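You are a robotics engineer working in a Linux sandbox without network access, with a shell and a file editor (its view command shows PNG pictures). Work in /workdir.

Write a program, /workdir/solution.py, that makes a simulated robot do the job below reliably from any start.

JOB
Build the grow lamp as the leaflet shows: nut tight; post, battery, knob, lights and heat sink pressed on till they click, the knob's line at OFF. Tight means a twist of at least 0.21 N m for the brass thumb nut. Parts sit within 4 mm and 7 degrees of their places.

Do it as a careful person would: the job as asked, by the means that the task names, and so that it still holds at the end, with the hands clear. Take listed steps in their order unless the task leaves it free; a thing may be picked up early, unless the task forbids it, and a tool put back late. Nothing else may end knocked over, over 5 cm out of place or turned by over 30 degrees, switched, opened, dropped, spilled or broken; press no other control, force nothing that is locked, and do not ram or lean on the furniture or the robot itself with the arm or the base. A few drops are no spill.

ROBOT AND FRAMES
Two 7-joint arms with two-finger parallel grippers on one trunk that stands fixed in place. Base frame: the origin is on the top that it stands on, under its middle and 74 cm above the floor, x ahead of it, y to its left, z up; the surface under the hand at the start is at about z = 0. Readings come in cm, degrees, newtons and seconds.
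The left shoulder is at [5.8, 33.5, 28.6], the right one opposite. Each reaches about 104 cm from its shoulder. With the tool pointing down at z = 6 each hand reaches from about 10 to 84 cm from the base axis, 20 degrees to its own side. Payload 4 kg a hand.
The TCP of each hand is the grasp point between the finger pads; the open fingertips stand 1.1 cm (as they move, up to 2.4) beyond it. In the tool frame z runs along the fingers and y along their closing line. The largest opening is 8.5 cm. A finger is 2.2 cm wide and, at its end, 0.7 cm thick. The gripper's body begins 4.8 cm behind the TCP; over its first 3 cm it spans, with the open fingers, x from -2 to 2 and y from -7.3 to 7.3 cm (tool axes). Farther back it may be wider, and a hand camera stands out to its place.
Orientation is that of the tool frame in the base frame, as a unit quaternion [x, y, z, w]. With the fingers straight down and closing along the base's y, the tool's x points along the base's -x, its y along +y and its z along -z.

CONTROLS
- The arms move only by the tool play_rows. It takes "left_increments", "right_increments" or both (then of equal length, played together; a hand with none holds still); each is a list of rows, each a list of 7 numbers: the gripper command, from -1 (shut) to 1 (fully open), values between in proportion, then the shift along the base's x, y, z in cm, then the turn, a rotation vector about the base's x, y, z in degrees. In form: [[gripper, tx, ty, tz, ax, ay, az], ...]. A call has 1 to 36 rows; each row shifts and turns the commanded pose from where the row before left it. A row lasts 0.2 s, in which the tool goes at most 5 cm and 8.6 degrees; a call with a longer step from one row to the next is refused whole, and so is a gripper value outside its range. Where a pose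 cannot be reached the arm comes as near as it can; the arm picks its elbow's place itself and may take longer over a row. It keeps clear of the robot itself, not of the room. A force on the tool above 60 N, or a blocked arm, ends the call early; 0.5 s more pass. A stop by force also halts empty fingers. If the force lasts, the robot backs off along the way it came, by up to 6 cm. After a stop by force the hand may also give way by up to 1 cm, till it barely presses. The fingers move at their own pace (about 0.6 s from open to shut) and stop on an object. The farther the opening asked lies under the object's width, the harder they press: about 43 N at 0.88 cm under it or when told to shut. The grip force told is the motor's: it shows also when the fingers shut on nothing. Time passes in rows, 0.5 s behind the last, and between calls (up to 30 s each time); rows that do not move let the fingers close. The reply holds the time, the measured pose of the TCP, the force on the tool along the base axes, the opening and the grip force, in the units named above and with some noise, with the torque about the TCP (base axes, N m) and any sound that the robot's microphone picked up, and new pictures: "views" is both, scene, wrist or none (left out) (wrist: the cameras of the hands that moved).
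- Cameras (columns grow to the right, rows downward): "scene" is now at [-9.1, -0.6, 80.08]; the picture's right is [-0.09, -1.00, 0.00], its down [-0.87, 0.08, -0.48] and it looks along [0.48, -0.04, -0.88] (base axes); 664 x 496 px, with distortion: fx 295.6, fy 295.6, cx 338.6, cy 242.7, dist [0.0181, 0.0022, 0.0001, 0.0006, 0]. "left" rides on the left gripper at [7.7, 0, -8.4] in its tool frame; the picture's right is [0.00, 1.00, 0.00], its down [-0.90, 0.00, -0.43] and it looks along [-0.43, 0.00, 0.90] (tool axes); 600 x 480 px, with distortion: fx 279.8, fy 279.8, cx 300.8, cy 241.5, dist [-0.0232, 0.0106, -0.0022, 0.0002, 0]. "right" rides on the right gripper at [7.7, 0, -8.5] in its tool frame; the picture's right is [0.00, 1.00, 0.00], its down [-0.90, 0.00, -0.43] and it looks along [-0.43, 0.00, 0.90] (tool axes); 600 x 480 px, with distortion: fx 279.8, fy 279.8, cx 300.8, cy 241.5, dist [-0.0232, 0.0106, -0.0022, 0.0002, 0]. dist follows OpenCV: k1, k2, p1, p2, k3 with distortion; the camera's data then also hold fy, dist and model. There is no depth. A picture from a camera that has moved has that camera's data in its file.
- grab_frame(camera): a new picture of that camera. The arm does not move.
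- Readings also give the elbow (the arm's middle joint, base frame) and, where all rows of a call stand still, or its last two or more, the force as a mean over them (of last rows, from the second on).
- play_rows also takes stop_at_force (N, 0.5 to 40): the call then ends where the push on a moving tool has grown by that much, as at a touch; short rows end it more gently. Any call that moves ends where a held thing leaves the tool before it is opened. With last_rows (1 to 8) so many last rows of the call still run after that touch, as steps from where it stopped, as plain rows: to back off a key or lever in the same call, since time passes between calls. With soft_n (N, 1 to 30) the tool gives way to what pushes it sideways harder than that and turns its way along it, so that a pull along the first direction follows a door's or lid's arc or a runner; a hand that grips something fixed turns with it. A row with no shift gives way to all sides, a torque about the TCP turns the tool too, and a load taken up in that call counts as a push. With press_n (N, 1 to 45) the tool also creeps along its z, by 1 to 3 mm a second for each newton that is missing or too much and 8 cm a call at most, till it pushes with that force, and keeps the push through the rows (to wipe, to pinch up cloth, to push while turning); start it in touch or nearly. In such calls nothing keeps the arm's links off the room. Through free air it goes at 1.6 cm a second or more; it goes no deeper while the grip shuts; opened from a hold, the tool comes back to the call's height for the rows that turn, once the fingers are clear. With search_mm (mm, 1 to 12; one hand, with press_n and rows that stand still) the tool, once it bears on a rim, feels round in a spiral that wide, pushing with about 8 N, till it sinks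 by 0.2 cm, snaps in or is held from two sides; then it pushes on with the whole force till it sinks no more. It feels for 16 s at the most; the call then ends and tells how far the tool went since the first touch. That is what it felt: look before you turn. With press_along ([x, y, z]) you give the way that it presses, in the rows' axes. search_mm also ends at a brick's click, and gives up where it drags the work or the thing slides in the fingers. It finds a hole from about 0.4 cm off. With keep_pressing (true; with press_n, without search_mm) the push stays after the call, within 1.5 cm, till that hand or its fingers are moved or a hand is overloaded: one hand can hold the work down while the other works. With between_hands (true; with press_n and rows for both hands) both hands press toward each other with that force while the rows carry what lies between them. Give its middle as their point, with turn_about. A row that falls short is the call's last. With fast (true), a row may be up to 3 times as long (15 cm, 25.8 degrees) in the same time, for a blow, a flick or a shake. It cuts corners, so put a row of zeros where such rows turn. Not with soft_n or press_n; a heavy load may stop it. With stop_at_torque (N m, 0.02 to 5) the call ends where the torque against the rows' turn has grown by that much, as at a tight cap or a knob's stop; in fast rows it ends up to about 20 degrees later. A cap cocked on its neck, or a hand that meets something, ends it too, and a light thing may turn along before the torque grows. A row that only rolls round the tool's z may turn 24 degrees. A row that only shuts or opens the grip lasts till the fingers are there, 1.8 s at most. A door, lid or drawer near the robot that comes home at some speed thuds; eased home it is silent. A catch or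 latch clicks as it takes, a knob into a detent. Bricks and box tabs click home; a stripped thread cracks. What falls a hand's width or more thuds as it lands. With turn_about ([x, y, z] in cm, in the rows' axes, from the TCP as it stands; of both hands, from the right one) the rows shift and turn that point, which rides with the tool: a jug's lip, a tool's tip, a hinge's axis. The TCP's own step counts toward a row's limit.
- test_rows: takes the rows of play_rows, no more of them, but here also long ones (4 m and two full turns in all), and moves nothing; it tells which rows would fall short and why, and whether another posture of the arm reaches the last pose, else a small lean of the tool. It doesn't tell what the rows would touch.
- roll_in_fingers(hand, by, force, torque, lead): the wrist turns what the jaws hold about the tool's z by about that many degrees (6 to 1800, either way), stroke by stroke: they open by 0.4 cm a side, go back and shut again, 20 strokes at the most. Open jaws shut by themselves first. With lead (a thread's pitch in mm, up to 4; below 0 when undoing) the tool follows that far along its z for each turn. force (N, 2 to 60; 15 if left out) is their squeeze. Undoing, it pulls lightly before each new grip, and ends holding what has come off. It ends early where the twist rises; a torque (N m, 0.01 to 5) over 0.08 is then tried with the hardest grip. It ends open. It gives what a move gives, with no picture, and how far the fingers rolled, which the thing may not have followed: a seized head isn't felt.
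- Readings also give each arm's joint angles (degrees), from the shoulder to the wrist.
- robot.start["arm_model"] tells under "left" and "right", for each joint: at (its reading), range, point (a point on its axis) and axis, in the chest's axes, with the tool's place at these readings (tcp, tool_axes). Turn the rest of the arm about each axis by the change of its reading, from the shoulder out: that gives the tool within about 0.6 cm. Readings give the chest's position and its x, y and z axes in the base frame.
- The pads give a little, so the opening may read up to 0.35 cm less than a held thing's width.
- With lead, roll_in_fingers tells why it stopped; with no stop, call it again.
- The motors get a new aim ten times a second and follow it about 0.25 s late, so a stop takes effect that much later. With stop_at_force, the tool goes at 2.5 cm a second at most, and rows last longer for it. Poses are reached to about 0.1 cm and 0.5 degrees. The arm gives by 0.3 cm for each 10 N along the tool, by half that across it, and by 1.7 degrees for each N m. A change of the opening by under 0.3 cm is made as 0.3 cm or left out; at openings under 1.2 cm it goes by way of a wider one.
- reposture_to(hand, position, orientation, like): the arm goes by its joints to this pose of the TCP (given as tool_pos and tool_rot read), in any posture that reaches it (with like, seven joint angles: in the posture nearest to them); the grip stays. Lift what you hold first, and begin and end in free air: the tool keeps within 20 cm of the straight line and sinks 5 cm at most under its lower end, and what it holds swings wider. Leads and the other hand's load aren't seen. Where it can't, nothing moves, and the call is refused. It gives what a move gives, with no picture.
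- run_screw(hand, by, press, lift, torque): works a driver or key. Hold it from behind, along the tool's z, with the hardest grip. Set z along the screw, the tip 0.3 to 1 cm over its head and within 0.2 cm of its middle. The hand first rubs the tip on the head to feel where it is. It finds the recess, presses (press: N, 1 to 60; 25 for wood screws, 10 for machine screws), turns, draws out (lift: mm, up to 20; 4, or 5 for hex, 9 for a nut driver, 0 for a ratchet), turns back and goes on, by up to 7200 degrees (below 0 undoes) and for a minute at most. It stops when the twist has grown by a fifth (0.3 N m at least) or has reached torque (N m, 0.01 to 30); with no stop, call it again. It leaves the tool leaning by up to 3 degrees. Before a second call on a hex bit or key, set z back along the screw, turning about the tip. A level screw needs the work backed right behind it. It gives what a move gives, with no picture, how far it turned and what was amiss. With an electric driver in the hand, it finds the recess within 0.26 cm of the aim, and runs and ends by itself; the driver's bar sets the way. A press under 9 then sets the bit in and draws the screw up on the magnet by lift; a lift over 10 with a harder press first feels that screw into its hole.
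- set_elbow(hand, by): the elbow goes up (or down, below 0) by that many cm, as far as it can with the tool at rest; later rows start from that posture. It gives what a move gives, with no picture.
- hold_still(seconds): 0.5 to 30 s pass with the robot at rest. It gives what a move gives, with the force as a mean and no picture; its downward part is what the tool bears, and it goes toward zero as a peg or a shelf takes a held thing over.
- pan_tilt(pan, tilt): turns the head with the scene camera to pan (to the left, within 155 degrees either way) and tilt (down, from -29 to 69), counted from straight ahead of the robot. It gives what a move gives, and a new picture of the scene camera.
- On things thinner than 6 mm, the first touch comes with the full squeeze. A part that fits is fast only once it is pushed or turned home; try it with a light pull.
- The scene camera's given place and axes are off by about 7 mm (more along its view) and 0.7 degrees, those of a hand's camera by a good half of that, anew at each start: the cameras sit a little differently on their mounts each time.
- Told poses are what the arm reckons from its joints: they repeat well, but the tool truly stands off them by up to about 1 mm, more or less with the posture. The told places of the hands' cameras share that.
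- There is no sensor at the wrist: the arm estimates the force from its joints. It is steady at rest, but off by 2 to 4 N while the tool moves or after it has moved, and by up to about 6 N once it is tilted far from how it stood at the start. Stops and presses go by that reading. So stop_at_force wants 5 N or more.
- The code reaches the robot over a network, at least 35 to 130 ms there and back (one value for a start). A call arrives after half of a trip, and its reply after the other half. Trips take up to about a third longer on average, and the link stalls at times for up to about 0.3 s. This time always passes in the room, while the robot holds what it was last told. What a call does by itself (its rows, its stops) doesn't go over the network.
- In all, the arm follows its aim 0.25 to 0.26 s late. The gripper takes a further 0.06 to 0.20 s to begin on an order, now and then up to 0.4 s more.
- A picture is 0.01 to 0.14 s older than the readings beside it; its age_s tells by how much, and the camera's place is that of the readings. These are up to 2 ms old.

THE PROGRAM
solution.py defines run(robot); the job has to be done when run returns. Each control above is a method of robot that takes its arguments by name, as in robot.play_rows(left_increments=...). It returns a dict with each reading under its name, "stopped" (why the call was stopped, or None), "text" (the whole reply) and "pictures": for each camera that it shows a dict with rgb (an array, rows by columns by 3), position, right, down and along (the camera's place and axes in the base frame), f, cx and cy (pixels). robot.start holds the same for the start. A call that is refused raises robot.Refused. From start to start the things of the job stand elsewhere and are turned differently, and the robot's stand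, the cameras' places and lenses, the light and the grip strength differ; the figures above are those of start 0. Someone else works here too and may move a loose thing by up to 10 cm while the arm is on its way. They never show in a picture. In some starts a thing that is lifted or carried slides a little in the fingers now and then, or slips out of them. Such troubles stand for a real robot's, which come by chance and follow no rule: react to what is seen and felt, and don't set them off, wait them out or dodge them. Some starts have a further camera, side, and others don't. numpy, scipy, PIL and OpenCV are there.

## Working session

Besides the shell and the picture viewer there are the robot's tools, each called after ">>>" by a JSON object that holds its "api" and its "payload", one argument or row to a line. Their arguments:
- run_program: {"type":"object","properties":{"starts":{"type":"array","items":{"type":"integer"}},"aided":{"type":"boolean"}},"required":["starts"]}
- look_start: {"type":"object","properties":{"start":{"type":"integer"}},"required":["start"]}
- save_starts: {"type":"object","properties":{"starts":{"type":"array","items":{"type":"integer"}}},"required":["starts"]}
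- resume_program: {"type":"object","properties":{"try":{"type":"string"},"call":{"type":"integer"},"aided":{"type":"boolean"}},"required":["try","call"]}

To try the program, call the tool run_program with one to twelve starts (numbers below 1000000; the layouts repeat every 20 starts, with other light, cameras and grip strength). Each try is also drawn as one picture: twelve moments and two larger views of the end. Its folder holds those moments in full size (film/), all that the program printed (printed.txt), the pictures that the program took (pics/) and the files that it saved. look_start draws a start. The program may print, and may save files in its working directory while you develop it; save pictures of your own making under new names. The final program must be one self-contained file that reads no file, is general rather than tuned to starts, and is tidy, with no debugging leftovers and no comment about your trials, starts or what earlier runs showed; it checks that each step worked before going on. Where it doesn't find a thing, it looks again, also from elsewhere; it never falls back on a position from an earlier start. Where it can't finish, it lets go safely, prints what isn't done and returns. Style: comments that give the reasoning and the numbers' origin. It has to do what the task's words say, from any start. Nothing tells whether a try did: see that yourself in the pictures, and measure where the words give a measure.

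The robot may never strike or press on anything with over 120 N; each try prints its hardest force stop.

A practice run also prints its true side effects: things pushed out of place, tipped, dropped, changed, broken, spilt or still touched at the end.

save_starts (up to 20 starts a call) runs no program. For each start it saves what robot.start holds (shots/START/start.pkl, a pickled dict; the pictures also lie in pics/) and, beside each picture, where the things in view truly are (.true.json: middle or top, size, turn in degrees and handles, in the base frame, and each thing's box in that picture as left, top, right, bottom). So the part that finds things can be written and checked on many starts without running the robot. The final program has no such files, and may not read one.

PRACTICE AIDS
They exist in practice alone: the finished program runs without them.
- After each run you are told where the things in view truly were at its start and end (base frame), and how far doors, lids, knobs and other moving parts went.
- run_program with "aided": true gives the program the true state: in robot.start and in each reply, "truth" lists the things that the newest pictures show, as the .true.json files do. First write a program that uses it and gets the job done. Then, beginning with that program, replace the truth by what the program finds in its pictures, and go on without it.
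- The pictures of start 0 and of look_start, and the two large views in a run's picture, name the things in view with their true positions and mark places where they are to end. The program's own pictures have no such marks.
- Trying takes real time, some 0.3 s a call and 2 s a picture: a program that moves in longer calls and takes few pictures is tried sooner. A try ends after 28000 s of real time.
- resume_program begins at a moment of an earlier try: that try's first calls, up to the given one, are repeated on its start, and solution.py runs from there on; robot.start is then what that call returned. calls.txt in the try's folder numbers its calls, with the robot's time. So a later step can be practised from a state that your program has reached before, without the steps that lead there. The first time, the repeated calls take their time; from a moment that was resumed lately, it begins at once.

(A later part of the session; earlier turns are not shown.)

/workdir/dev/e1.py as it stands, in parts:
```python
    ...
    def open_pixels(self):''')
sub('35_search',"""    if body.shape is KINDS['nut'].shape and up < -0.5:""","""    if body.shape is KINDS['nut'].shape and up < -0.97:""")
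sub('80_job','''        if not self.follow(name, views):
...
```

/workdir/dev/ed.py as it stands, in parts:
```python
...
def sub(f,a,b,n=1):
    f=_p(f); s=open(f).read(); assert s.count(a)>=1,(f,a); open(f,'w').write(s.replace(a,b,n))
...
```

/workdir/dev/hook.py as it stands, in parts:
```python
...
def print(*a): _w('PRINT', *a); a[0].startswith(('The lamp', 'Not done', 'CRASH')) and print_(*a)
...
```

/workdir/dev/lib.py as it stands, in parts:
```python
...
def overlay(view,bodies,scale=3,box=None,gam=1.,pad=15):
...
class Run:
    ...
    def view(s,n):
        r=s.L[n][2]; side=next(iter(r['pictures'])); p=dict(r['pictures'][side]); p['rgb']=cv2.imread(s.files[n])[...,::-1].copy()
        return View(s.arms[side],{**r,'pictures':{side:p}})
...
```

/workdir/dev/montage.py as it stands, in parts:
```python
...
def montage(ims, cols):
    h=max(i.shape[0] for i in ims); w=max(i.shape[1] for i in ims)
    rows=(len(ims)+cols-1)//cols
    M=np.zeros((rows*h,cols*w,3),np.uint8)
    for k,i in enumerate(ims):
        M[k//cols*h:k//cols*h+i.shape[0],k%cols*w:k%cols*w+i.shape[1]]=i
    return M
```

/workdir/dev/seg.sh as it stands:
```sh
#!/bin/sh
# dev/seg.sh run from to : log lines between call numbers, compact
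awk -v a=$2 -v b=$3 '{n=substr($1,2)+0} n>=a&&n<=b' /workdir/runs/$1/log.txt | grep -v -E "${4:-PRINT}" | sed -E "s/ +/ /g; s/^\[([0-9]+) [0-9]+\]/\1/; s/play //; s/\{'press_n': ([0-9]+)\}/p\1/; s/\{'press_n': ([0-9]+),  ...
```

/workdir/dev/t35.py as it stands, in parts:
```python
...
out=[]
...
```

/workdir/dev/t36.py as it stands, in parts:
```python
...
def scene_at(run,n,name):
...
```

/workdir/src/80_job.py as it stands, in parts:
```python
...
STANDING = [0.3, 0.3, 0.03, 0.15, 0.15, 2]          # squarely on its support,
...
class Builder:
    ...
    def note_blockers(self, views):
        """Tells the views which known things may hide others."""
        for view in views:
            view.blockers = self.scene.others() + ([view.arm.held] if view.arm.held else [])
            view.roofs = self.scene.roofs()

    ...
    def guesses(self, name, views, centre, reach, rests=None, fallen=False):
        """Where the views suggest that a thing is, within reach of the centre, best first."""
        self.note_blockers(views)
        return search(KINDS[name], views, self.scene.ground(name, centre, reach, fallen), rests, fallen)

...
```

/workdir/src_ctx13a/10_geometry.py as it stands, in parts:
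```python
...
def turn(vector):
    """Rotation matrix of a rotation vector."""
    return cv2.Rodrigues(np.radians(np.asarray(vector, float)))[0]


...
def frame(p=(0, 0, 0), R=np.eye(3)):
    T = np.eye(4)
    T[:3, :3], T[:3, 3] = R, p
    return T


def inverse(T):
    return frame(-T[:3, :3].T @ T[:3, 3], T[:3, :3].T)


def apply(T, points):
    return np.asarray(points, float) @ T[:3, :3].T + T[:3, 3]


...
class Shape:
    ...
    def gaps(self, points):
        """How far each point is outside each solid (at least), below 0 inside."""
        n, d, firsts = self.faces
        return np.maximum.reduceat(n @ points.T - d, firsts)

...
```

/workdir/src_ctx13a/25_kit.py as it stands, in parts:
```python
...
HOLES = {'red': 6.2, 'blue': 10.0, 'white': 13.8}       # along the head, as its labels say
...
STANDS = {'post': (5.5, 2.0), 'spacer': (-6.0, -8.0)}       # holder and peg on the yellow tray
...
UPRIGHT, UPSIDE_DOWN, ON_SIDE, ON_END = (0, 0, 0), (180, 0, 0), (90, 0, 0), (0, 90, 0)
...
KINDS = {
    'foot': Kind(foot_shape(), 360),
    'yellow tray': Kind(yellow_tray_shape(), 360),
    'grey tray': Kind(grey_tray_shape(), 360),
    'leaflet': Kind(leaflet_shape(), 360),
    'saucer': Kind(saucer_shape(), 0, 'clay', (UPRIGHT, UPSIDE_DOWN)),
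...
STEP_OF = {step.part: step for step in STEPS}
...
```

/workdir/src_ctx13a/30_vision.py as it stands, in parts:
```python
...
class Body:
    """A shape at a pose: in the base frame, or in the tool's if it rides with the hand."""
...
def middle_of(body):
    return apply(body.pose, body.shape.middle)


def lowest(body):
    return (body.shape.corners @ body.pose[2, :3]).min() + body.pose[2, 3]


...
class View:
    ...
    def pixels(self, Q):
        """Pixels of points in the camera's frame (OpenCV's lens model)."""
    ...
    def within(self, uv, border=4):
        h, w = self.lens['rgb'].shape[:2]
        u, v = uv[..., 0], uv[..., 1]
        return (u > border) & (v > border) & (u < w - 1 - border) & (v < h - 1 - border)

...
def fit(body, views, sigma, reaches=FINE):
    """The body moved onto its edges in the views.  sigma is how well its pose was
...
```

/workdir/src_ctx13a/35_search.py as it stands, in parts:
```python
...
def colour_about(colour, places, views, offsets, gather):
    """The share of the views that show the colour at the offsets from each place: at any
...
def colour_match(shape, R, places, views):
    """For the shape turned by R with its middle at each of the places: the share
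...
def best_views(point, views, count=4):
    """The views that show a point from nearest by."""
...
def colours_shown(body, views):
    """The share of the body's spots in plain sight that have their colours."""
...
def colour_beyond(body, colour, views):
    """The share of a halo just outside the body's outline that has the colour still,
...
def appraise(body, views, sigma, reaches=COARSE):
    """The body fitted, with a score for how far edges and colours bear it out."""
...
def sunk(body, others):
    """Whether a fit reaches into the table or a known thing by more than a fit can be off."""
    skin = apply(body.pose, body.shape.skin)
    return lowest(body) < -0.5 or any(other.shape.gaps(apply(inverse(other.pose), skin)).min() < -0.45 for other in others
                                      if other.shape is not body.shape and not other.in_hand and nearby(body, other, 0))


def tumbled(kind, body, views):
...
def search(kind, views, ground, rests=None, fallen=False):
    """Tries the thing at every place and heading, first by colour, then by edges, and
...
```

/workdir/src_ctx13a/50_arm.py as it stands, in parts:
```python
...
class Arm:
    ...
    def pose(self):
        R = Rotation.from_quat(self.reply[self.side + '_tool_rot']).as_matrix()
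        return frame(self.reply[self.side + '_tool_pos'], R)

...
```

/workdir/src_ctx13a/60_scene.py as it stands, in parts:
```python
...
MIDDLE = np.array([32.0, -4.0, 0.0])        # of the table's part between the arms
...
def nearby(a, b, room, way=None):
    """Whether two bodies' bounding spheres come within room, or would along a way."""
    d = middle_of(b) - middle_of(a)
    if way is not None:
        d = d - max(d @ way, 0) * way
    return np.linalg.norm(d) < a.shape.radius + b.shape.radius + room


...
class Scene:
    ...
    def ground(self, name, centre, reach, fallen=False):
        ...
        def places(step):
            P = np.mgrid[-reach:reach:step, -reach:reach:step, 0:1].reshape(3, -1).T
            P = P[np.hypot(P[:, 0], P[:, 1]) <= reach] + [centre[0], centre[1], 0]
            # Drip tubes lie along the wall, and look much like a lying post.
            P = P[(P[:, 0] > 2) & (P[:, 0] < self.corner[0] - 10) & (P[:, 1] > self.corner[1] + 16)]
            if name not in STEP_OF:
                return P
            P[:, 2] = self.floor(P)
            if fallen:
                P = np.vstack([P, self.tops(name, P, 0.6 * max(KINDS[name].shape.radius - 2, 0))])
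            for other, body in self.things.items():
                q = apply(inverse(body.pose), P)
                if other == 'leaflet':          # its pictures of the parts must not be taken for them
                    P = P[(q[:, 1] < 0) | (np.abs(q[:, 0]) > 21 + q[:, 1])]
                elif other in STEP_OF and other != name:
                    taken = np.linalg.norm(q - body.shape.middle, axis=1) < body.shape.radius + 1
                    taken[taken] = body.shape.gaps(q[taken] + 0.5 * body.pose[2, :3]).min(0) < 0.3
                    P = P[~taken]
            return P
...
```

>>> {"api": "run_program", "payload": {
  "starts": [103,105,106,107,108,109,110,111,112,113],
  "aided": true
}}

```text
start 103: the program ran to its end; ended at 1156 s after 391 calls; force stops 0; side effects: none; picture: runs/051_start103/film.png
truly, at the start (base frame, cm): lamp foot middle [28.3, -4.9, 2.3], turned 166.0 degrees; clay saucer middle [37.0, 31.5, 1.4], turned -90.0 degrees; white lamp head middle [37.5, -30.9, 1.4], turned -90.0 degrees; black spacer middle [22.0, 33.0, 0.8], turned -90.0 degrees; green battery middle [22.0, 20.0, 1.8], turned -90.0 degrees; timer knob middle [28.2, 32.5, 1.3], turned -90.0 degrees; square lamp post middle [32.0, 21.5, 8.7], turned -90.0 degrees; brass thumb nut middle [22.0, 27.0, 1.1], turned -90.0 degrees; red plug-in light middle [23.6, -20.5, 1.5], turned 33.0 degrees; blue plug-in light middle [21.5, -31.0, 1.5], turned -90.0 degrees; white plug-in light middle [21.9, -42.3, 1.5], turned 86.0 degrees; black heat sink middle [29.2, -31.0, 1.6], turned -90.0 degrees; grow lamp leaflet middle [55.5, -2.0, 13.3], turned -90.0 degrees; yellow lamp tray middle [30.0, 27.0, 1.7], turned -90.0 degrees; grey lamp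 tray middle [30.0, -31.0, 0.7], turned -90.0 degrees
truly, at the end (base frame, cm): lamp foot middle [28.3, -4.9, 2.3], turned 166.0 degrees; clay saucer middle [26.4, -6.5, 2.2], turned -63.0 degrees; white lamp head middle [28.7, -7.6, 14.7], turned 167.0 degrees; green battery middle [36.6, -2.6, 2.6], turned 166.0 degrees; timer knob middle [21.0, 1.2, 2.1], turned 166.0 degrees; square lamp post middle [36.0, -9.3, 9.5], turned -103.0 degrees; brass thumb nut middle [36.0, -9.3, 17.2], turned -114.0 degrees; black heat sink middle [26.2, -7.0, 16.3], turned -14.0 degrees; tube plug middle [49.3, -62.0, 0.7], turned 90.0 degrees; tube plug middle [49.3, -63.9, 0.7], turned 90.0 degrees; tube plug middle [49.3, -65.8, 0.7], turned 90.0 degrees; blue towel middle [21.9, 52.0, 2.0], its own corners [[20.0, 52.3, 0.1], [13.5, 47.8, 1.2], [30.0, 46.6, 1.5], [36.3, 48.4, 0.1]], 21% lying open; tube plug middle [49.3, -67.7, 0.7], turned 90.0 degrees; tube plug middle [49.3, -69.6, 0.7], turned 90.0 degrees; drip tube middle [21.5, -62.0, 0.2]; tube plug middle [49.3, -71.5, 0.7], turned 90.0 degrees
The lamp is built.

start 105: the program ran to its end; ended at 1367 s after 383 calls; force stops 0; side effects: none; picture: runs/051_start105/film.png
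truly, at the start (base frame, cm): lamp foot middle [30.3, 3.2, 2.3], turned -79.0 degrees; clay saucer middle [41.2, 37.0, 1.4], turned -91.0 degrees; white lamp head middle [42.5, -25.9, 1.4], turned -90.0 degrees; black spacer middle [26.2, 38.7, 0.8], turned -91.0 degrees; green battery middle [26.1, 25.7, 1.8], turned -91.0 degrees; timer knob middle [32.4, 38.1, 1.3], turned -91.0 degrees; square lamp post middle [36.1, 27.1, 8.7], turned -91.0 degrees; brass thumb nut middle [26.2, 32.7, 1.1], turned -91.0 degrees; red plug-in light middle [28.2, -15.2, 1.5], turned -155.0 degrees; blue plug-in light middle [26.5, -26.0, 1.5], turned -90.0 degrees; white plug-in light middle [32.6, -36.8, 1.5], turned 115.0 degrees; black heat sink middle [34.2, -26.0, 1.6], turned -90.0 degrees; grow lamp leaflet middle [60.5, 3.0, 13.3], turned -90.0 degrees; yellow lamp tray middle [34.2, 32.6, 1.7], turned -91.0 degrees; grey lamp tray middle [35.0, -26.0, 0.7], turned -90.0 degrees; blue towel middle [26.9, 57.0, 2.0], its own corners [[25.0, 57.3, 0.1], [18.5, 52.8, 1.2], [35.0, 51.6, 1.5], [41.3, 53.4, 0.1]], 21% lying open
truly, at the end (base frame, cm): lamp foot middle [30.3, 3.2, 2.3], turned -79.0 degrees; clay saucer middle [32.5, 2.1, 2.2], turned 117.0 degrees; white lamp head middle [32.5, 4.7, 14.7], turned -80.0 degrees; green battery middle [24.7, 9.7, 2.6], turned -79.0 degrees; timer knob middle [27.9, -6.0, 2.1], turned -78.0 degrees; square lamp post middle [31.1, 12.0, 9.5], turned -169.0 degrees; brass thumb nut middle [31.1, 12.0, 17.2], turned 84.0 degrees; red plug-in light middle [4.5, -6.0, 1.1], turned -34.0 degrees; blue plug-in light middle [26.5, -26.0, 1.5], turned -90.0 degrees; white plug-in light middle [32.6, -36.8, 1.5], turned 115.0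 degrees; black heat sink middle [34.2, -26.0, 1.6], turned -90.0 degrees; blue towel middle [26.9, 57.0, 2.0], its own corners [[25.0, 57.3, 0.1], [18.5, 52.8, 1.2], [35.0, 51.6, 1.5], [41.3, 53.4, 0.1]], 21% lying open; drip tube middle [26.5, -57.0, 0.2]; drip tube middle [26.5, -58.9, 0.2]; drip tube middle [26.5, -60.8, 0.2]; drip tube middle [26.5, -62.7, 0.2]
Not done: red light, blue light, white light, heat sink

start 106: the program ran to its end; ended at 886 s after 294 calls; force stops 0; side effects: none; picture: runs/051_start106/film.png
truly, at the start (base frame, cm): lamp foot middle [30.2, -8.3, 2.3], turned -4.0 degrees; clay saucer middle [35.5, 32.1, 1.4], turned -87.0 degrees; white lamp head middle [37.5, -30.9, 1.4], turned -90.0 degrees; black spacer middle [20.4, 32.9, 0.8], turned -87.0 degrees; green battery middle [21.0, 20.0, 1.8], turned -87.0 degrees; timer knob middle [26.6, 32.7, 1.3], turned -87.0 degrees; square lamp post middle [30.9, 21.9, 8.7], turned -87.0 degrees; brass thumb nut middle [20.7, 26.9, 1.1], turned -87.0 degrees; red plug-in light middle [21.5, -24.5, 1.5], turned -90.0 degrees; blue plug-in light middle [19.2, -38.5, 1.5], turned -85.0 degrees; white plug-in light middle [24.6, -46.5, 1.1], turned 131.0 degrees; black heat sink middle [29.2, -31.0, 1.6], turned -90.0 degrees; grow lamp leaflet middle [56.3, -3.2, 13.3], turned -91.0 degrees; grey lamp tray middle [30.0, -31.0, 0.7], turned -90.0 degrees; yellow lamp tray middle [28.7, 27.3, 1.7], turned -87.0 degrees; tube plug middle [49.3, -62.0, 0.7], turned 90.0 degrees
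truly, at the end (base frame, cm): lamp foot middle [30.2, -8.3, 2.3], turned -4.0 degrees; clay saucer middle [31.8, -6.5, 2.2], turned -76.0 degrees; white lamp head middle [29.3, -5.7, 14.5], turned -3.0 degrees; black spacer middle [24.2, 13.3, 1.1], turned -176.0 degrees; green battery middle [22.4, -12.0, 2.6], turned -4.0 degrees; timer knob middle [38.4, -13.1, 2.1], turned -3.0 degrees; square lamp post middle [21.9, -5.3, 9.5], turned 87.0 degrees; brass thumb nut middle [20.7, 26.9, 1.1], turned -87.0 degrees; red plug-in light middle [21.5, -24.5, 1.5], turned -90.0 degrees; blue plug-in light middle [19.2, -38.5, 1.5], turned -85.0 degrees; white plug-in light middle [24.6, -46.5, 1.1], turned 131.0 degrees; black heat sink middle [29.2, -31.0, 1.6], turned -90.0 degrees; tube plug middle [49.3, -62.0, 0.7], turned 90.0 degrees; tube plug middle [49.3, -63.9, 0.7], turned 90.0 degrees; tube plug middle [49.3, -65.8, 0.7], turned 90.0 degrees; blue towel middle [21.9, 52.0, 2.0], its own corners [[20.0, 52.3, 0.1], [13.5, 47.8, 1.2], [30.0, 46.6, 1.5], [36.3, 48.4, 0.1]], 21% lying open
Not done: spacer, nut, red light, blue light, white light, heat sink

start 107: the program ran to its end; ended at 1291 s after 452 calls; force stops 0; side effects: none; picture: runs/051_start107/film.png
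truly, at the start (base frame, cm): lamp foot middle [26.4, -3.1, 2.3], turned -134.0 degrees; clay saucer middle [35.1, 31.0, 1.4], turned -84.0 degrees; white lamp head middle [37.5, -30.9, 1.4], turned -90.0 degrees; black spacer middle [20.0, 31.0, 0.8], turned -84.0 degrees; green battery middle [21.3, 18.1, 1.8], turned -84.0 degrees; timer knob middle [26.3, 31.1, 1.3], turned -84.0 degrees; square lamp post middle [31.1, 20.6, 8.7], turned -84.0 degrees; brass thumb nut middle [20.6, 25.0, 1.1], turned -84.0 degrees; red plug-in light middle [23.4, -21.5, 1.5], turned -156.0 degrees; blue plug-in light middle [21.5, -31.0, 1.5], turned -90.0 degrees; white plug-in light middle [18.0, -37.4, 1.5], turned -55.0 degrees; black heat sink middle [29.2, -31.0, 1.6], turned -90.0 degrees; grow lamp leaflet middle [56.3, -0.7, 13.3], turned -92.0 degrees; yellow lamp tray middle [28.6, 25.8, 1.7], turned -84.0 degrees; grey lamp tray middle [30.0, -31.0, 0.7], turned -90.0 degrees; blue towel middle [21.9, 52.0, 2.0], its own corners [[20.0, 52.3, 0.1], [13.4, 47.8, 1.2], [30.0, 46.6, 1.5], [36.3, 48.4, 0.1]], 21% lying open
truly, at the end (base frame, cm): lamp foot middle [26.4, -3.1, 2.3], turned -134.0 degrees; clay saucer middle [26.8, -5.6, 2.2], turned 156.0 degrees; white lamp head middle [28.9, -4.0, 14.7], turned -135.0 degrees; black spacer middle [34.2, 1.4, 16.1], turned 6.0 degrees; green battery middle [28.6, 5.2, 2.6], turned -134.0 degrees; timer knob middle [17.5, -6.4, 2.1], turned -134.0 degrees; square lamp post middle [34.1, 1.3, 9.5], turned -44.0 degrees; brass thumb nut middle [34.1, 1.3, 17.2], turned -155.0 degrees; black heat sink middle [27.1, -5.8, 16.3], turned -135.0 degrees; tube plug middle [49.3, -62.0, 0.7], turned 90.0 degrees; tube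 plug middle [49.3, -63.9, 0.7], turned 90.0 degrees; tube plug middle [49.3, -65.8, 0.7], turned 90.0 degrees; blue towel middle [21.9, 52.0, 2.0], its own corners [[20.0, 52.3, 0.1], [13.4, 47.8, 1.2], [30.0, 46.6, 1.5], [36.3, 48.4, 0.1]], 21% lying open; tube plug middle [49.3, -67.7, 0.7], turned 90.0 degrees; tube plug middle [49.3, -69.6, 0.7], turned 90.0 degrees; drip tube middle [21.5, -62.0, 0.2]
The lamp is built.

start 108: the program ran to its end; ended at 1975 s after 522 calls; force stops 0; side effects: none; picture: runs/051_start108/film.png
truly, at the start (base frame, cm): lamp foot middle [37.8, 1.2, 2.3], turned -108.0 degrees; clay saucer middle [41.0, 37.9, 1.4], turned -89.0 degrees; white lamp head middle [42.5, -25.9, 1.4], turned -90.0 degrees; black spacer middle [26.0, 39.2, 0.8], turned -89.0 degrees; green battery middle [26.1, 26.2, 1.8], turned -89.0 degrees; timer knob middle [32.2, 38.8, 1.3], turned -89.0 degrees; square lamp post middle [36.1, 27.8, 8.7], turned -89.0 degrees; brass thumb nut middle [26.0, 33.2, 1.1], turned -89.0 degrees; red plug-in light middle [30.2, -16.4, 1.5], turned -28.0 degrees; blue plug-in light middle [26.5, -26.0, 1.5], turned -90.0 degrees; white plug-in light middle [31.5, -35.9, 1.5], turned 106.0 degrees; black heat sink middle [34.2, -26.0, 1.6], turned -90.0 degrees; grow lamp leaflet middle [61.0, 2.2, 13.3], turned -90.0 degrees; yellow lamp tray middle [34.0, 33.3, 1.7], turned -89.0 degrees; grey lamp tray middle [35.0, -26.0, 0.7], turned -90.0 degrees; blue towel middle [26.9, 57.0, 2.0], its own corners [[25.0, 57.3, 0.1], [18.5, 52.8, 1.2], [35.0, 51.6, 1.5], [41.3, 53.4, 0.1]], 21% lying open
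truly, at the end (base frame, cm): lamp foot middle [37.5, 1.3, 2.3], turned -108.0 degrees; clay saucer middle [38.9, -0.7, 2.2], turned 74.0 degrees; white lamp head middle [40.1, 1.6, 14.7], turned -108.0 degrees; black spacer middle [42.6, 8.7, 16.1], turned -93.0 degrees; green battery middle [35.8, 9.8, 2.6], turned -109.0 degrees; timer knob middle [30.8, -5.5, 2.1], turned -108.0 degrees; square lamp post middle [42.5, 8.6, 9.5], turned 72.0 degrees; brass thumb nut middle [42.5, 8.6, 17.2], turned 13.0 degrees; red plug-in light middle [49.8, 0.8, 1.2], turned 89.0 degrees; blue plug-in light middle [26.5, -26.0, 1.5], turned -90.0 degrees; white plug-in light middle [31.5, -35.9, 1.5], turned 106.0 degrees; black heat sink middle [34.2, -26.0, 1.6], turned -90.0 degrees; blue towel middle [26.9, 57.0, 2.0], its own corners [[25.0, 57.3, 0.1], [18.5, 52.8, 1.2], [35.0, 51.6, 1.5], [41.3, 53.4, 0.1]], 21% lying open; drip tube middle [26.5, -57.0, 0.2]; drip tube middle [26.5, -58.9, 0.2]; drip tube middle [26.5, -60.8, 0.2]
Not done: red light, blue light, white light, heat sink

start 109: the program ran to its end; ended at 1075 s after 357 calls; force stops 0; side effects: none; picture: runs/051_start109/film.png
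truly, at the start (base frame, cm): lamp foot middle [27.7, -2.5, 2.3], turned -122.0 degrees; clay saucer middle [35.9, 30.6, 1.4], turned -90.0 degrees; white lamp head middle [37.5, -30.9, 1.4], turned -90.0 degrees; black spacer middle [20.9, 32.1, 0.8], turned -90.0 degrees; green battery middle [21.0, 19.1, 1.8], turned -90.0 degrees; timer knob middle [27.1, 31.6, 1.3], turned -90.0 degrees; square lamp post middle [31.0, 20.6, 8.7], turned -90.0 degrees; brass thumb nut middle [20.9, 26.1, 1.1], turned -90.0 degrees; red plug-in light middle [21.5, -24.5, 1.5], turned -90.0 degrees; blue plug-in light middle [21.5, -31.0, 1.5], turned -90.0 degrees; white plug-in light middle [23.3, -42.2, 1.5], turned 106.0 degrees; black heat sink middle [29.2, -31.0, 1.6], turned -90.0 degrees; grow lamp leaflet middle [55.5, -2.0, 13.3], turned -90.0 degrees; yellow lamp tray middle [28.9, 26.1, 1.7], turned -90.0 degrees; grey lamp tray middle [30.0, -31.0, 0.7], turned -90.0 degrees; blue towel middle [21.9, 52.0, 2.0], its own corners [[20.0, 52.3, 0.1], [13.4, 47.8, 1.2], [30.0, 46.6, 1.5], [36.3, 48.4, 0.1]], 21% lying open
truly, at the end (base frame, cm): lamp foot middle [27.8, -2.6, 2.3], turned -122.0 degrees; clay saucer middle [28.7, -4.9, 2.2], turned 137.0 degrees; white lamp head middle [30.5, -2.9, 14.7], turned -122.0 degrees; black spacer middle [34.5, 3.4, 16.1], turned -70.0 degrees; green battery middle [28.2, 6.0, 2.6], turned -122.0 degrees; timer knob middle [19.7, -7.5, 2.1], turned -122.0 degrees; square lamp post middle [34.4, 3.3, 9.5], turned -32.0 degrees; brass thumb nut middle [34.4, 3.3, 17.2], turned -125.0 degrees; black heat sink middle [29.1, -5.1, 16.3], turned -122.0 degrees; tube plug middle [49.3, -62.0, 0.7], turned 90.0 degrees;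 tube plug middle [49.3, -63.9, 0.7], turned 90.0 degrees; tube plug middle [49.3, -65.8, 0.7], turned 90.0 degrees; blue towel middle [21.9, 52.0, 2.0], its own corners [[20.0, 52.3, 0.1], [13.4, 47.8, 1.2], [30.0, 46.6, 1.5], [36.3, 48.4, 0.1]], 21% lying open; tube plug middle [49.3, -67.7, 0.7], turned 90.0 degrees; tube plug middle [49.3, -69.6, 0.7], turned 90.0 degrees; drip tube middle [21.5, -62.0, 0.2]
The lamp is built.

start 110: the program ran to its end; ended at 1410 s after 441 calls; force stops 0; side effects: none; picture: runs/051_start110/film.png
truly, at the start (base frame, cm): lamp foot middle [33.8, -12.4, 2.3], turned -27.0 degrees; clay saucer middle [42.0, 21.5, 1.4], turned -90.0 degrees; white lamp head middle [42.2, -42.8, 1.4], turned -90.0 degrees; black spacer middle [27.0, 23.0, 0.8], turned -90.0 degrees; green battery middle [27.0, 10.0, 1.8], turned -90.0 degrees; timer knob middle [33.2, 22.5, 1.3], turned -90.0 degrees; square lamp post middle [37.0, 11.5, 8.7], turned -90.0 degrees; brass thumb nut middle [27.0, 17.0, 1.1], turned -90.0 degrees; red plug-in light middle [27.9, -39.8, 1.5], turned 31.0 degrees; blue plug-in light middle [28.3, -45.7, 1.5], turned -65.0 degrees; white plug-in light middle [25.3, -53.6, 1.5], turned -107.0 degrees; black heat sink middle [33.9, -42.8, 1.6], turned -90.0 degrees; grow lamp leaflet middle [60.5, -12.0, 13.3], turned -90.0 degrees; yellow lamp tray middle [35.0, 17.0, 1.7], turned -90.0 degrees; grey lamp tray middle [34.7, -42.8, 0.7], turned -90.0 degrees
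truly, at the end (base frame, cm): lamp foot middle [33.8, -12.4, 2.3], turned -27.0 degrees; clay saucer middle [36.1, -11.3, 2.2], turned -152.0 degrees; white lamp head middle [34.0, -9.7, 14.7], turned -27.0 degrees; green battery middle [25.2, -12.7, 2.6], turned -27.0 degrees; timer knob middle [39.5, -20.0, 2.1], turned -27.0 degrees; square lamp post middle [27.4, -6.3, 9.5], turned 63.0 degrees; brass thumb nut middle [27.4, -6.3, 17.2], turned -40.0 degrees; red plug-in light middle [32.9, -9.1, 15.2], turned -46.0 degrees; blue plug-in light middle [36.3, -10.9, 15.2], turned -65.0 degrees; black heat sink middle [36.3, -10.9, 16.3], turned -27.0 degrees; grey lamp tray middle [34.7, -42.8, 0.7], turned -90.0 degrees; blue towel middle [26.9, 42.0, 2.0], its own corners [[25.0, 42.3, 0.1], [18.5, 37.8, 1.2], [35.0, 36.6, 1.5], [41.3, 38.4, 0.1]], 21% lying open; drip tube middle [26.5, -72.0, 0.2]; drip tube middle [26.5, -73.9, 0.2]; tube plug middle [54.3, -72.0, 0.7], turned 90.0 degrees; drip tube middle [26.5, -75.8, 0.2]
The lamp is built.

start 111: the program ran to its end; ended at 1107 s after 373 calls; force stops 0; side effects: none; picture: runs/051_start111/film.png
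truly, at the start (base frame, cm): lamp foot middle [25.4, -5.6, 2.3], turned -162.0 degrees; clay saucer middle [35.4, 31.4, 1.4], turned -87.0 degrees; white lamp head middle [37.5, -30.9, 1.4], turned -90.0 degrees; black spacer middle [20.4, 32.2, 0.8], turned -87.0 degrees; green battery middle [21.0, 19.2, 1.8], turned -87.0 degrees; timer knob middle [26.6, 32.0, 1.3], turned -87.0 degrees; square lamp post middle [30.9, 21.2, 8.7], turned -87.0 degrees; brass thumb nut middle [20.7, 26.2, 1.1], turned -87.0 degrees; red plug-in light middle [21.5, -24.5, 1.5], turned -90.0 degrees; blue plug-in light middle [23.2, -32.9, 1.5], turned 18.0 degrees; white plug-in light middle [23.8, -48.5, 1.1], turned 124.0 degrees; black heat sink middle [29.6, -32.4, 1.6], turned 81.0 degrees; grow lamp leaflet middle [55.5, -2.0, 13.3], turned -90.0 degrees; yellow lamp tray middle [28.7, 26.6, 1.7], turned -87.0 degrees; grey lamp tray middle [30.0, -31.0, 0.7], turned -90.0 degrees
truly, at the end (base frame, cm): lamp foot middle [25.4, -5.7, 2.3], turned -162.0 degrees; clay saucer middle [24.7, -8.1, 2.2], turned 112.0 degrees; white lamp head middle [27.2, -7.7, 14.7], turned -162.0 degrees; green battery middle [31.2, 0.7, 2.6], turned -162.0 degrees; timer knob middle [16.1, -4.4, 2.1], turned -161.0 degrees; square lamp post middle [34.3, -5.4, 9.5], turned -72.0 degrees; brass thumb nut middle [34.3, -5.4, 17.2], turned -128.0 degrees; black heat sink middle [24.8, -8.5, 16.3], turned 18.0 degrees; tube plug middle [49.3, -62.0, 0.7], turned 90.0 degrees; tube plug middle [49.3, -63.9, 0.7], turned 90.0 degrees; tube plug middle [49.3, -65.8, 0.7], turned 90.0 degrees; blue towel middle [21.9, 52.0, 2.0], its own corners [[20.0, 52.3, 0.1], [13.5, 47.8, 1.2], [30.0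, 46.6, 1.5], [36.3, 48.4, 0.1]], 21% lying open; tube plug middle [49.3, -67.7, 0.7], turned 90.0 degrees; tube plug middle [49.3, -69.6, 0.7], turned 90.0 degrees; drip tube middle [21.5, -62.0, 0.2]; tube plug middle [49.3, -71.5, 0.7], turned 90.0 degrees
The lamp is built.

start 112: the program ran to its end; ended at 1293 s after 448 calls; force stops 0; side effects: none; picture: runs/051_start112/film.png
truly, at the start (base frame, cm): lamp foot middle [37.1, 2.1, 2.3], turned -76.0 degrees; clay saucer middle [42.0, 36.5, 1.4], turned -90.0 degrees; white lamp head middle [42.5, -25.9, 1.4], turned -90.0 degrees; black spacer middle [27.0, 38.0, 0.8], turned -90.0 degrees; green battery middle [27.0, 25.0, 1.8], turned -90.0 degrees; timer knob middle [33.2, 37.5, 1.3], turned -90.0 degrees; square lamp post middle [37.0, 26.5, 8.7], turned -90.0 degrees; brass thumb nut middle [27.0, 32.0, 1.1], turned -90.0 degrees; red plug-in light middle [26.5, -19.5, 1.5], turned -90.0 degrees; blue plug-in light middle [26.5, -26.0, 1.5], turned -90.0 degrees; white plug-in light middle [27.6, -43.6, 1.1], turned -18.0 degrees; black heat sink middle [34.7, -28.4, 1.6], turned 104.0 degrees; grow lamp leaflet middle [60.5, 3.0, 13.3], turned -90.0 degrees; grey lamp tray middle [35.0, -26.0, 0.7], turned -90.0 degrees; yellow lamp tray middle [35.0, 32.0, 1.7], turned -90.0 degrees; blue towel middle [26.9, 57.0, 2.0], its own corners [[25.0, 57.3, 0.1], [18.4, 52.8, 1.2], [35.0, 51.6, 1.5], [41.3, 53.4, 0.1]], 21% lying open
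truly, at the end (base frame, cm): lamp foot middle [30.5, 4.7, 2.3], turned -66.0 degrees; clay saucer middle [33.0, 4.1, 2.2], turned 160.0 degrees; white lamp head middle [32.3, 6.7, 14.7], turned -67.0 degrees; black spacer middle [29.5, 13.5, 16.1], turned -52.0 degrees; green battery middle [23.7, 9.9, 2.6], turned -66.0 degrees; timer knob middle [30.1, -4.8, 2.1], turned -66.0 degrees; square lamp post middle [29.4, 13.5, 9.5], turned -157.0 degrees; brass thumb nut middle [29.4, 13.5, 17.2], turned 140.0 degrees; black heat sink middle [33.4, 4.3, 16.3], turned 113.0 degrees; blue towel middle [26.9, 57.0, 2.0], its own corners [[25.0, 57.3, 0.1], [18.4, 52.8, 1.2], [35.0, 51.6, 1.5], [41.3, 53.4, 0.1]], 21% lying open; drip tube middle [26.5, -57.0, 0.2]; drip tube middle [26.5, -58.9, 0.2]; drip tube middle [26.5, -60.8, 0.2]; drip tube middle [26.5, -62.7, 0.2]; drip tube middle [26.5, -64.6, 0.2]; drip tube middle [26.5, -66.5, 0.2]
The lamp is built.

start 113: the program ran to its end; ended at 1246 s after 418 calls; force stops 0; side effects: none; picture: runs/051_start113/film.png
truly, at the start (base frame, cm): lamp foot middle [30.1, -8.1, 2.3], turned 169.0 degrees; clay saucer middle [37.0, 26.5, 1.4], turned -90.0 degrees; white lamp head middle [37.5, -35.9, 1.4], turned -90.0 degrees; black spacer middle [22.0, 28.0, 0.8], turned -90.0 degrees; green battery middle [22.0, 15.0, 1.8], turned -90.0 degrees; timer knob middle [28.2, 27.5, 1.3], turned -90.0 degrees; square lamp post middle [32.0, 16.5, 8.7], turned -90.0 degrees; brass thumb nut middle [22.0, 22.0, 1.1], turned -90.0 degrees; red plug-in light middle [21.5, -29.5, 1.5], turned -90.0 degrees; blue plug-in light middle [21.5, -36.0, 1.5], turned -90.0 degrees; black heat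 sink middle [29.2, -36.0, 1.6], turned -90.0 degrees; grow lamp leaflet middle [56.1, -12.6, 13.3], turned -90.0 degrees; yellow lamp tray middle [30.0, 22.0, 1.7], turned -90.0 degrees; grey lamp tray middle [30.0, -36.0, 0.7], turned -90.0 degrees; blue towel middle [21.9, 47.0, 2.0], its own corners [[20.0, 47.3, 0.1], [13.5, 42.8, 1.2], [30.0, 41.6, 1.5], [36.3, 43.4, 0.1]], 21% lying open; tube plug middle [49.3, -67.0, 0.7], turned 90.0 degrees
truly, at the end (base frame, cm): lamp foot middle [30.1, -8.2, 2.3], turned 169.0 degrees; clay saucer middle [28.2, -9.8, 2.2], turned -17.0 degrees; white lamp head middle [30.7, -10.8, 14.7], turned 169.0 degrees; black spacer middle [38.0, -12.3, 16.1], turned -102.0 degrees; green battery middle [38.2, -5.5, 2.6], turned 169.0 degrees; timer knob middle [22.5, -2.4, 2.1], turned 169.0 degrees; square lamp post middle [37.9, -12.3, 9.5], turned 80.0 degrees; brass thumb nut middle [37.9, -12.3, 17.2], turned -70.0 degrees; red plug-in light middle [31.9, -11.0, 15.2], turned -90.0 degrees; blue plug-in light middle [28.2, -10.3, 15.2], turned -66.0 degrees; white plug-in light middle [24.4, -9.5, 15.2], turned -30.0 degrees; black heat sink middle [28.2, -10.3, 16.3], turned 169.0 degrees; tube plug middle [49.3, -67.0, 0.7], turned 90.0 degrees; tube plug middle [49.3, -68.9, 0.7], turned 90.0 degrees; blue towel middle [21.9, 47.0, 2.0], its own corners [[20.0, 47.3, 0.1], [13.5, 42.8, 1.2], [30.0, 41.6, 1.5], [36.3, 43.4, 0.1]], 21% lying open; tube plug middle [49.3, -70.8, 0.7], turned 90.0 degrees
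The lamp is built.
```

```bash
cd /workdir; for r in 106 108; do echo "## $r"; n=$(grep -n -E "INJECTED again (spacer|red)" runs/051_start$r/log.txt | tail -1 | sed -E 's/.*\[([0-9]+) [0-9]+\].*/\1/'); sh dev/seg.sh 051_start$r $n 999 'PRINT|press_n|MOVE ENDED|repo|held' 175 | head -42; done
```

```text
## 106
229 INJECTED again spacer [22.88 -6.9 21.83]
229 !! SETBACK in route it slipped out of the fingers
236 search spacer 3 [27.65 -25.79 3.07] y90.3 t90.0 s0.32 | [27.64 -25.8 3.04] y-89.0 t90.0 s0.29 T[24.2 13.3 1.1] y-176 t90
244 search spacer 3 [27.5 -25.96 3.08] y-105.5 t90.0 s0.23 | [30.2 -25.66 3.12] y110.0 t90.0 s0.22 T[24.2 13.3 1.1] y-176 t90
283 search spacer 14 [21.65 -30.53 0.83] y0.1 t0.1 s0.54 | [31.81 -34.88 1.55] y89.5 t90.0 s0.29 T[24.2 13.3 1.1] y-176 t90
292 search spacer 3 [21.96 -31.07 0.57] y-70.1 t34.6 s0.63 | [21.83 -31.17 1.55] y-82.6 t90.0 s0.27 T[24.2 13.3 1.1] y-176 t90
292 == NOGRIP spacer
292 !! SETBACK in plan_shift no finger reaches it
292 == NOGRIP spacer
292 !! SETBACK in plan_shift no finger reaches it
## 108
223 INJECTED again red light [50.27 -0.42 19.17]
223 !! SETBACK in route it slipped out of the fingers
230 search red light 3 [49.64 0.4 1.06] y134.0 t59.1 s0.65 | [49.86 0.53 1.] y0.6 t0.0 s0.58 T[49.6 0.4 1.2] y113 t60
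236 search red light 3 [49.61 0.43 1.08] y132.0 t59.2 s0.65 | [49.65 0.38 1.1] y137.7 t59.1 s0.64 T[49.6 0.4 1.2] y113 t60
236 == NOGRIP red light
236 == DRAG again left [49.55 0.03 5.11] slant 0 [-0.69 -3.94 0.]
250 search red light 3 [50.26 -1.53 1.01] y0.4 t0.0 s0.64 | [49.82 -1.32 1.13] y65.3 t59.1 s0.63 T[49.8 -1.3 1.2] y99 t60
256 search red light 3 [49.77 -1.32 1.06] y63.8 t59.2 s0.67 | [50.24 -1.55 0.99] y0.9 t0.0 s0.64 T[49.8 -1.3 1.2] y99 t60
256 again red light T[49.8 -1.3 1.2] y99 t60 cpu 273 mb 408
256 == NOGRIP red light
256 == DRAG again left [49.46 -1.56 5.27] slant 20 [-3.06 -2.57 0.]
270 search red light 3 [49.51 -2.3 0.98] y-0.3 t0.0 s0.62 | [49.23 -1.93 1.08] y33.3 t59.2 s0.61 T[49.2 -1.9 1.2] y143 t61
276 search red light 3 [49.18 -1.91 1.02] y34.5 t59.2 s0.65 | [49.44 -2.32 0.9] y-1.8 t0.0 s0.60 T[49.2 -1.9 1.2] y143 t61
276 again red light T[49.2 -1.9 1.2] y143 t61 cpu 392 mb 408
276 == NOGRIP red light
276 == PUSH again left [48.66 -4.86 2.72] slant 0 [0.76 4.33 0.]
288 search red light 3 [49.72 2.26 1.11] y126.8 t59.1 s0.64 | [49.75 2.21 1.12] y133.0 t59.1 s0.61 T[49.7 2.2 1.2] y71 t60
294 search red light 3 [49.73 2.24 1.1] y128.7 t59.2 s0.67 | [49.76 2.2 1.11] y133.3 t59.1 s0.65 T[49.7 2.2 1.2] y71 t60
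294 again red light T[49.7 2.2 1.2] y71 t60 cpu 505 mb 408
294 == NOGRIP red light
294 == DRAG again left [49.66 1.84 5.11] slant 0 [-0.69 -3.94 0.]
308 search red light 3 [50.32 0.49 1.03] y1.0 t0.0 s0.63 | [49.87 0.76 1.09] y57.1 t59.1 s0.60 T[49.8 0.8 1.2] y63 t60
314 search red light 3 [49.86 0.73 1.06] y58.3 t59.2 s0.65 | [50.28 0.45 0.98] y0.7 t0.0 s0.65 T[49.8 0.8 1.2] y63 t60
314 again red light T[49.8 0.8 1.2] y63 t60 cpu 623 mb 408
314 == NOGRIP red light
314 == DRAG again left [49.37 -0.59 5.03] slant 45 [-3.06 -2.57 0.]
315 l {} left hand out of reach approached as far as the arm can: row 11 (row 11: joint 6 at its end (1 is at the shoulder); short by 1.2 cm and 4.0 degrees) [48.83 -7.06 15.9
325 l {} left hand out of reach approached as far as the arm can: row 7 (row 7: joint 6 at its end (1 is at the shoulder); short by 1.0 cm and 0.0 degrees) [45.26 -9.14 11.1] 
326 l {} left hand out of reach approached as far as the arm can: row 1 (row 1: joint 6 at its end (1 is at the shoulder); short by 0.5 cm and 0.0 degrees) [45.13 -9.31 11.36]
327 l {} left hand out of reach approached as far as the arm can: row 1 (row 1: joint 6 at its end (1 is at the shoulder); short by 0.7 cm and 0.0 degrees) [45.1 -9.48 11.69] 
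327 !! SETBACK in route the arm did not get there
327 == NOGRIP red light
327 == DRAG again left [49.93 1.12 5.11] slant 0 [0.69 3.94 0.]
328 l {} left hand out of reach approached as far as the arm can: row 1 (row 1: joint 6 at its end (1 is at the shoulder); short by 0.7 cm and 0.0 degrees) [44.94 -9.61 11.92]
329 l {} left hand out of reach approached as far as the arm can: row 1 (row 1: joint 6 at its end (1 is at the shoulder); short by 1.0 cm and 1.0 degrees) [44.92 -9.36 14.59]
343 search red light 3 [49.73 1.42 1.16] y105.1 t59.0 s0.63 | [50.13 1.49 0.93] y-0.8 t0.0 s0.59 T[49.6 1.4 1.2] y93 t60
349 search red light 3 [49.72 1.42 1.12] y105.8 t59.1 s0.63 | [50.04 1.46 0.95] y-0.2 t0.0 s0.59 T[49.6 1.4 1.2] y93 t60
349 again red light T[49.6 1.4 1.2] y93 t60 cpu 838 mb 408
349 == NOGRIP red light
349 == DRAG again left [49.65 1.02 5.11] slant 0 [-0.69 -3.94 0.]
363 search red light 3 [49.87 1.16 1.13] y86.5 t59.1 s0.67 | [50.35 1.09 1.01] y-0.2 t0.0 s0.62 T[49.8 1.1 1.2] y84 t60
369 search red light 3 [49.86 1.14 1.16] y87.2 t59.1 s0.66 | [50.26 1.08 0.98] y-0.0 t0.0 s0.62 T[49.8 1.1 1.2] y84 t60
```

```bash
cd /workdir/dev; grep -n "def washer_shape" -A14 ../src/*.py; cat > t52.py <<'E'
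"""spacer on edge: crops with the best fit at the true place"""
from t36 import *
ims=[]
D=pickle.load(open('/tmp/drops.pkl','rb'))
for run,n,name in [('051_start106',283,'spacer')]+[d for d in D if d[2]=='spacer']:
    R,b,st,t=scene_at(run,n,name); c=np.array(t['centre'])
    if t['tilt']<45 or t['tilt']>135: continue
    views=[R.view(k) for k in sorted(k for k in R.files if k<=n)[-(14 if n==283 else 3):]]; b.note_blockers(views); vs=best_views(c,views); sh=KINDS[name].shape
    f=max((appraise(Body(sh,frame(c-M@sh.middle,M)),vs,STANDING) for M in (turn(y*Z)@turn(ON_SIDE) for y in range(0,180,15))),key=score_of)
    share=colour_about('dark',c[None]*[1,1,0]+[0,0,c[2]-1.1+.4],views,0.85*np.vstack([0*X,np.eye(3),-np.eye(3)]),np.max)
    print(run,n,c,'s%.2f edge %.2f col %.2f beyond %.2f share %.2f cm %.2f'%(f.score,fit(f,vs,STANDING).score,colours_shown(f,vs),colour_beyond(f,'dark',vs),share[0],colour_match(sh,f.pose[:3,:3],middle_of(f)[None],views)[0]))
    for v in vs[:3]:
        uv=v.pixels(apply(inverse(v.camera),c)).round().astype(int); box=np.r_[np.maximum(uv-24,0),uv+24]
        if v.within(uv): ims.append(overlay(v,[],4.,box=box))
cv2.imwrite('/workdir/view/a.png',montage(ims,6))
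E
python3 t52.py
```

```text
../src/25_kit.py:127:def washer_shape(radius, bore, z0, z1, colour):
../src/25_kit.py-128-    s = Shape().prism(O, radius, z0, z1, paint=colour).mark(O, bore, z1)
../src/25_kit.py-129-    return s.spots_round((radius + bore) / 2, z1, colour).spots_round((radius + bore) / 2, z0, colour, -1)
../src/25_kit.py-130-
../src/25_kit.py-131-
../src/25_kit.py-132-def nut_shape():
../src/25_kit.py-133-    return washer_shape(1.5, 0.42, 0.4, 1.4, 'brass').prism(O, 0.85, 0, 0.4, edges='bs').mark(O, 0.42, 0, -1)
../src/25_kit.py-134-
../src/25_kit.py-135-
../src/25_kit.py-136-def saucer_shape():
../src/25_kit.py-137-    s = Shape().prism(O, 3.12, 0, 2.0, 3.9, paint='clay').prism(O, 2.92, 0.38, 2.0, 3.47, edges='').hollowed()
../src/25_kit.py-138-    return s.mark(O, 3.47, 2.0).spots_round(2.1, 2.0, 'clay').spots_round(2.1, 0, 'clay', -1)
../src/25_kit.py-139-
../src/25_kit.py-140-
../src/25_kit.py-141-def light_shape(colour):
051_start106 283 [24.2 13.3  1.1] s0.68 edge 0.70 col 0.95 beyond 0.85 share 0.97 cm 0.95
032_start42 181 [42.  -4.5  1.1] s0.81 edge 0.82 col 1.00 beyond 0.56 share 0.94 cm 0.90
042_start80 316 [33.6 13.3  1.1] s0.67 edge 0.69 col 0.95 beyond 0.67 share 0.94 cm 0.90
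```

View /workdir/view/a.png

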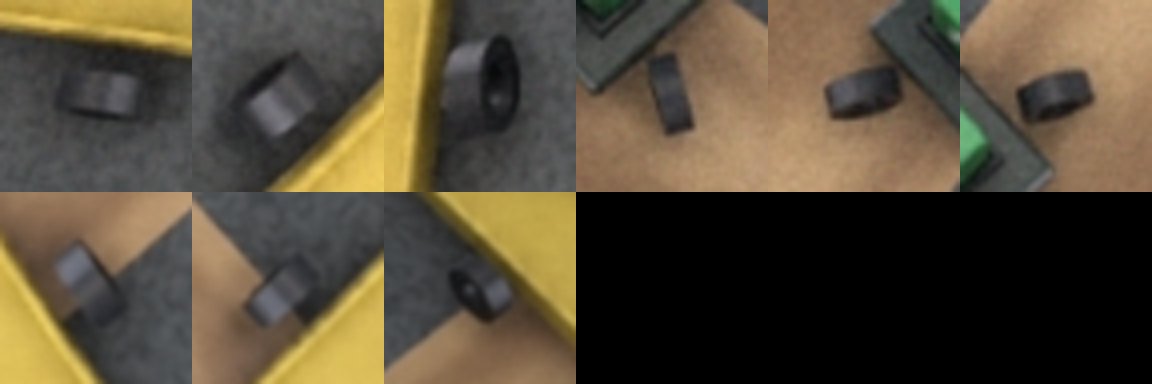

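```bash
cd /workdir/dev; python3 t35.py 032 038 042 047 051 | tail -c 20; python3 - <<'E'
from ed import *
sub('35_search','''    """Whether a fit reaches into the table or a known thing by more than a fit can be off."""
    skin = apply(body.pose, body.shape.skin)
    return lowest(body) < -0.5 or any(other.shape.gaps(apply(inverse(other.pose), skin)).min() < -0.45 for other in others
                                      if other.shape is not body.shape and not other.in_hand and nearby(body, other, 0))
''','''    """Whether a fit reaches into the table or a known thing by more than a fit can be off.
    The trays don't count, as parts stand in their holders."""
    skin, exempt = apply(body.pose, body.shape.skin), (body.shape, KINDS['yellow tray'].shape, KINDS['grey tray'].shape)
    return lowest(body) < -0.5 or any(other.shape.gaps(apply(inverse(other.pose), skin)).min() < -0.45 for other in others
                                      if other.shape not in exempt and not other.in_hand and nearby(body, other, 0))
''')
sub('60_scene','''                elif other in STEP_OF and other != name:
                    taken''','''                elif other == 'grey tray' and name == 'spacer':     # nor a light's empty stand for the spacer
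                    P = P[cdist(q[:, :2], [STANDS[colour + ' light'] for colour in HOLES]).min(1) > 1.5]
                elif other in STEP_OF and other != name:
                    taken''')
E
grep -n "^STANDS" -A3 ../src/25_kit.py; grep -n "^class Shape" -B2 -A6 ../src/10_geometry.py
cat > t53.py <<'E'
"""halo variants on logged drops of spacer/knob/white light: rank, true score / best other"""
from t36 import *
import t36, lib, t7
G=search.__globals__; cb=G['colour_beyond']; ca=G['colour_about']
cases=[d for d in D if d[2] in ('spacer','white light','knob')]+[('051_start106',283,'spacer')]
for run,n,name in cases[int(sys.argv[1])::2]:
    R,b,st,t=scene_at(run,n,name); c=np.array(t['centre']); out=[]
    if c[2]<0: continue
    views=[R.view(k) for k in sorted(k for k in R.files if k<=n)[-(14 if n==283 else 3):]]
    for w in (1,.5):
        G['colour_beyond']=lambda *a: w*cb(*a)
        G['colour_about']=lambda *a: ca(*a)*(w**.5 if a[-1] is np.mean else 1)
        F=b.guesses(name,views,*((MIDDLE,65) if n==283 else (c+[3,2,0],22)),fallen=True); places=[]; hit=(0,0); other=0
        for f in F:
            m=middle_of(f)
            if all(np.linalg.norm(m-p)>3 for p in places):
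                places.append(m)
                if np.linalg.norm(m-c)<1.5: hit=hit if hit[0] else (len(places),f.score)
                else: other=max(other,f.score)
        out.append('r%d %.2f/%.2f'%(*hit,other))
    print(run[:3],run[9:],name[:5],t['tilt'],*out,flush=True)
E
(timeout 570 python3 t53.py 0 > /tmp/a0.txt 2>&1 &) ; timeout 570 python3 t53.py 1 > /tmp/a1.txt 2>&1; cat /tmp/a0.txt /tmp/a1.txt | sort -k3
```

```text
, 2.5] 179    ; 118
12:STANDS = {'post': (5.5, 2.0), 'spacer': (-6.0, -8.0)}       # holder and peg on the yellow tray
13-O = (0, 0)
14-
15-
81-
82-
83:class Shape:
84-    """A rigid thing: convex solids, the edges a camera sees, and coloured spots."""
85-
86-    def __init__(self):
87-        self.solids, self.hull, self._edges, self._spots = [], [], [], []
88-
89-    def line(self, a, b, side, other=None, smooth=False):
                           ~~~~~~^^^^^^^^^^^^^^^^^^^
                           ~~~~~~^^^^^^^^^^^^^^^^^^^
                     ~~~~~~^^^^^^
                     ~~~~~~^^^^^^
    places, starts = ground(step), []
    places, starts = ground(step), []
    P = P[cdist(q[:, :2], [STANDS[colour + ' light'] for colour in HOLES]).min(1) > 1.5]
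    P = P[cdist(q[:, :2], [STANDS[colour + ' light'] for colour in HOLES]).min(1) > 1.5]
KeyError: 'red light'
KeyError: 'red light'
  File "/workdir/src/80_job.py", line 108, in guesses
  File "/workdir/src/80_job.py", line 108, in guesses
  File "/workdir/src/60_scene.py", line 115, in places
  File "/workdir/src/60_scene.py", line 115, in places
  File "/workdir/dev/t53.py", line 13, in <module>
  File "/workdir/dev/t53.py", line 13, in <module>
  File "/workdir/src/35_search.py", line 230, in search
  File "/workdir/src/35_search.py", line 230, in search
    F=b.guesses(name,views,*((MIDDLE,65) if n==283 else (c+[3,2,0],22)),fallen=True); places=[]; hit=(0,0); other=0
    F=b.guesses(name,views,*((MIDDLE,65) if n==283 else (c+[3,2,0],22)),fallen=True); places=[]; hit=(0,0); other=0
Traceback (most recent call last):
Traceback (most recent call last):
```

```bash
cd /workdir/dev; grep -n "def grey_tray_shape" -A12 ../src/25_kit.py; sed -n 4,13p ../src/25_kit.py
```

```text
44:def grey_tray_shape():
45-    """With three wooden rings for the lights."""
46-    s = tray_shape('grey')
47-    for x in (-6.5, 0, 6.5):
48-        s.prism((x, -8.5), 1.6, TRAY_FLOOR, 1.4, paint='wood')
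49-    return s
50-
51-
52-def leaflet_shape():
53-    """An A3 sheet on a stand, leaning back from its lower edge."""
54-    board = frame(0.35 * Z, turn(-27 * X))
55-    s = Shape().prism((0, 0.15), (42, 0.3), 0, 29.7, pose=board).prism((0, 3), (40, 4), 0, 0.2, edges='')
56-    for x, z in itertools.product((-20.3, 20.3), (4, 9, 14)):
# Sizes were measured in close-up pictures.  Each thing's origin is at its bottom,
# and in the finished lamp all of them have the foot's heading.

DECK = 1.2                  # the foot's top
SOCKET, RING, BAY, PIN = (-8.5, 2.5), (1.5, 2.0), (-7.5, -4.2), (8.5, -4.2)
HOLES = {'red': 6.2, 'blue': 10.0, 'white': 13.8}       # along the head, as its labels say
HEAD_TOP = 1.38
TRAY_FLOOR = 0.4
STANDS = {'post': (5.5, 2.0), 'spacer': (-6.0, -8.0)}       # holder and peg on the yellow tray
O = (0, 0)
```

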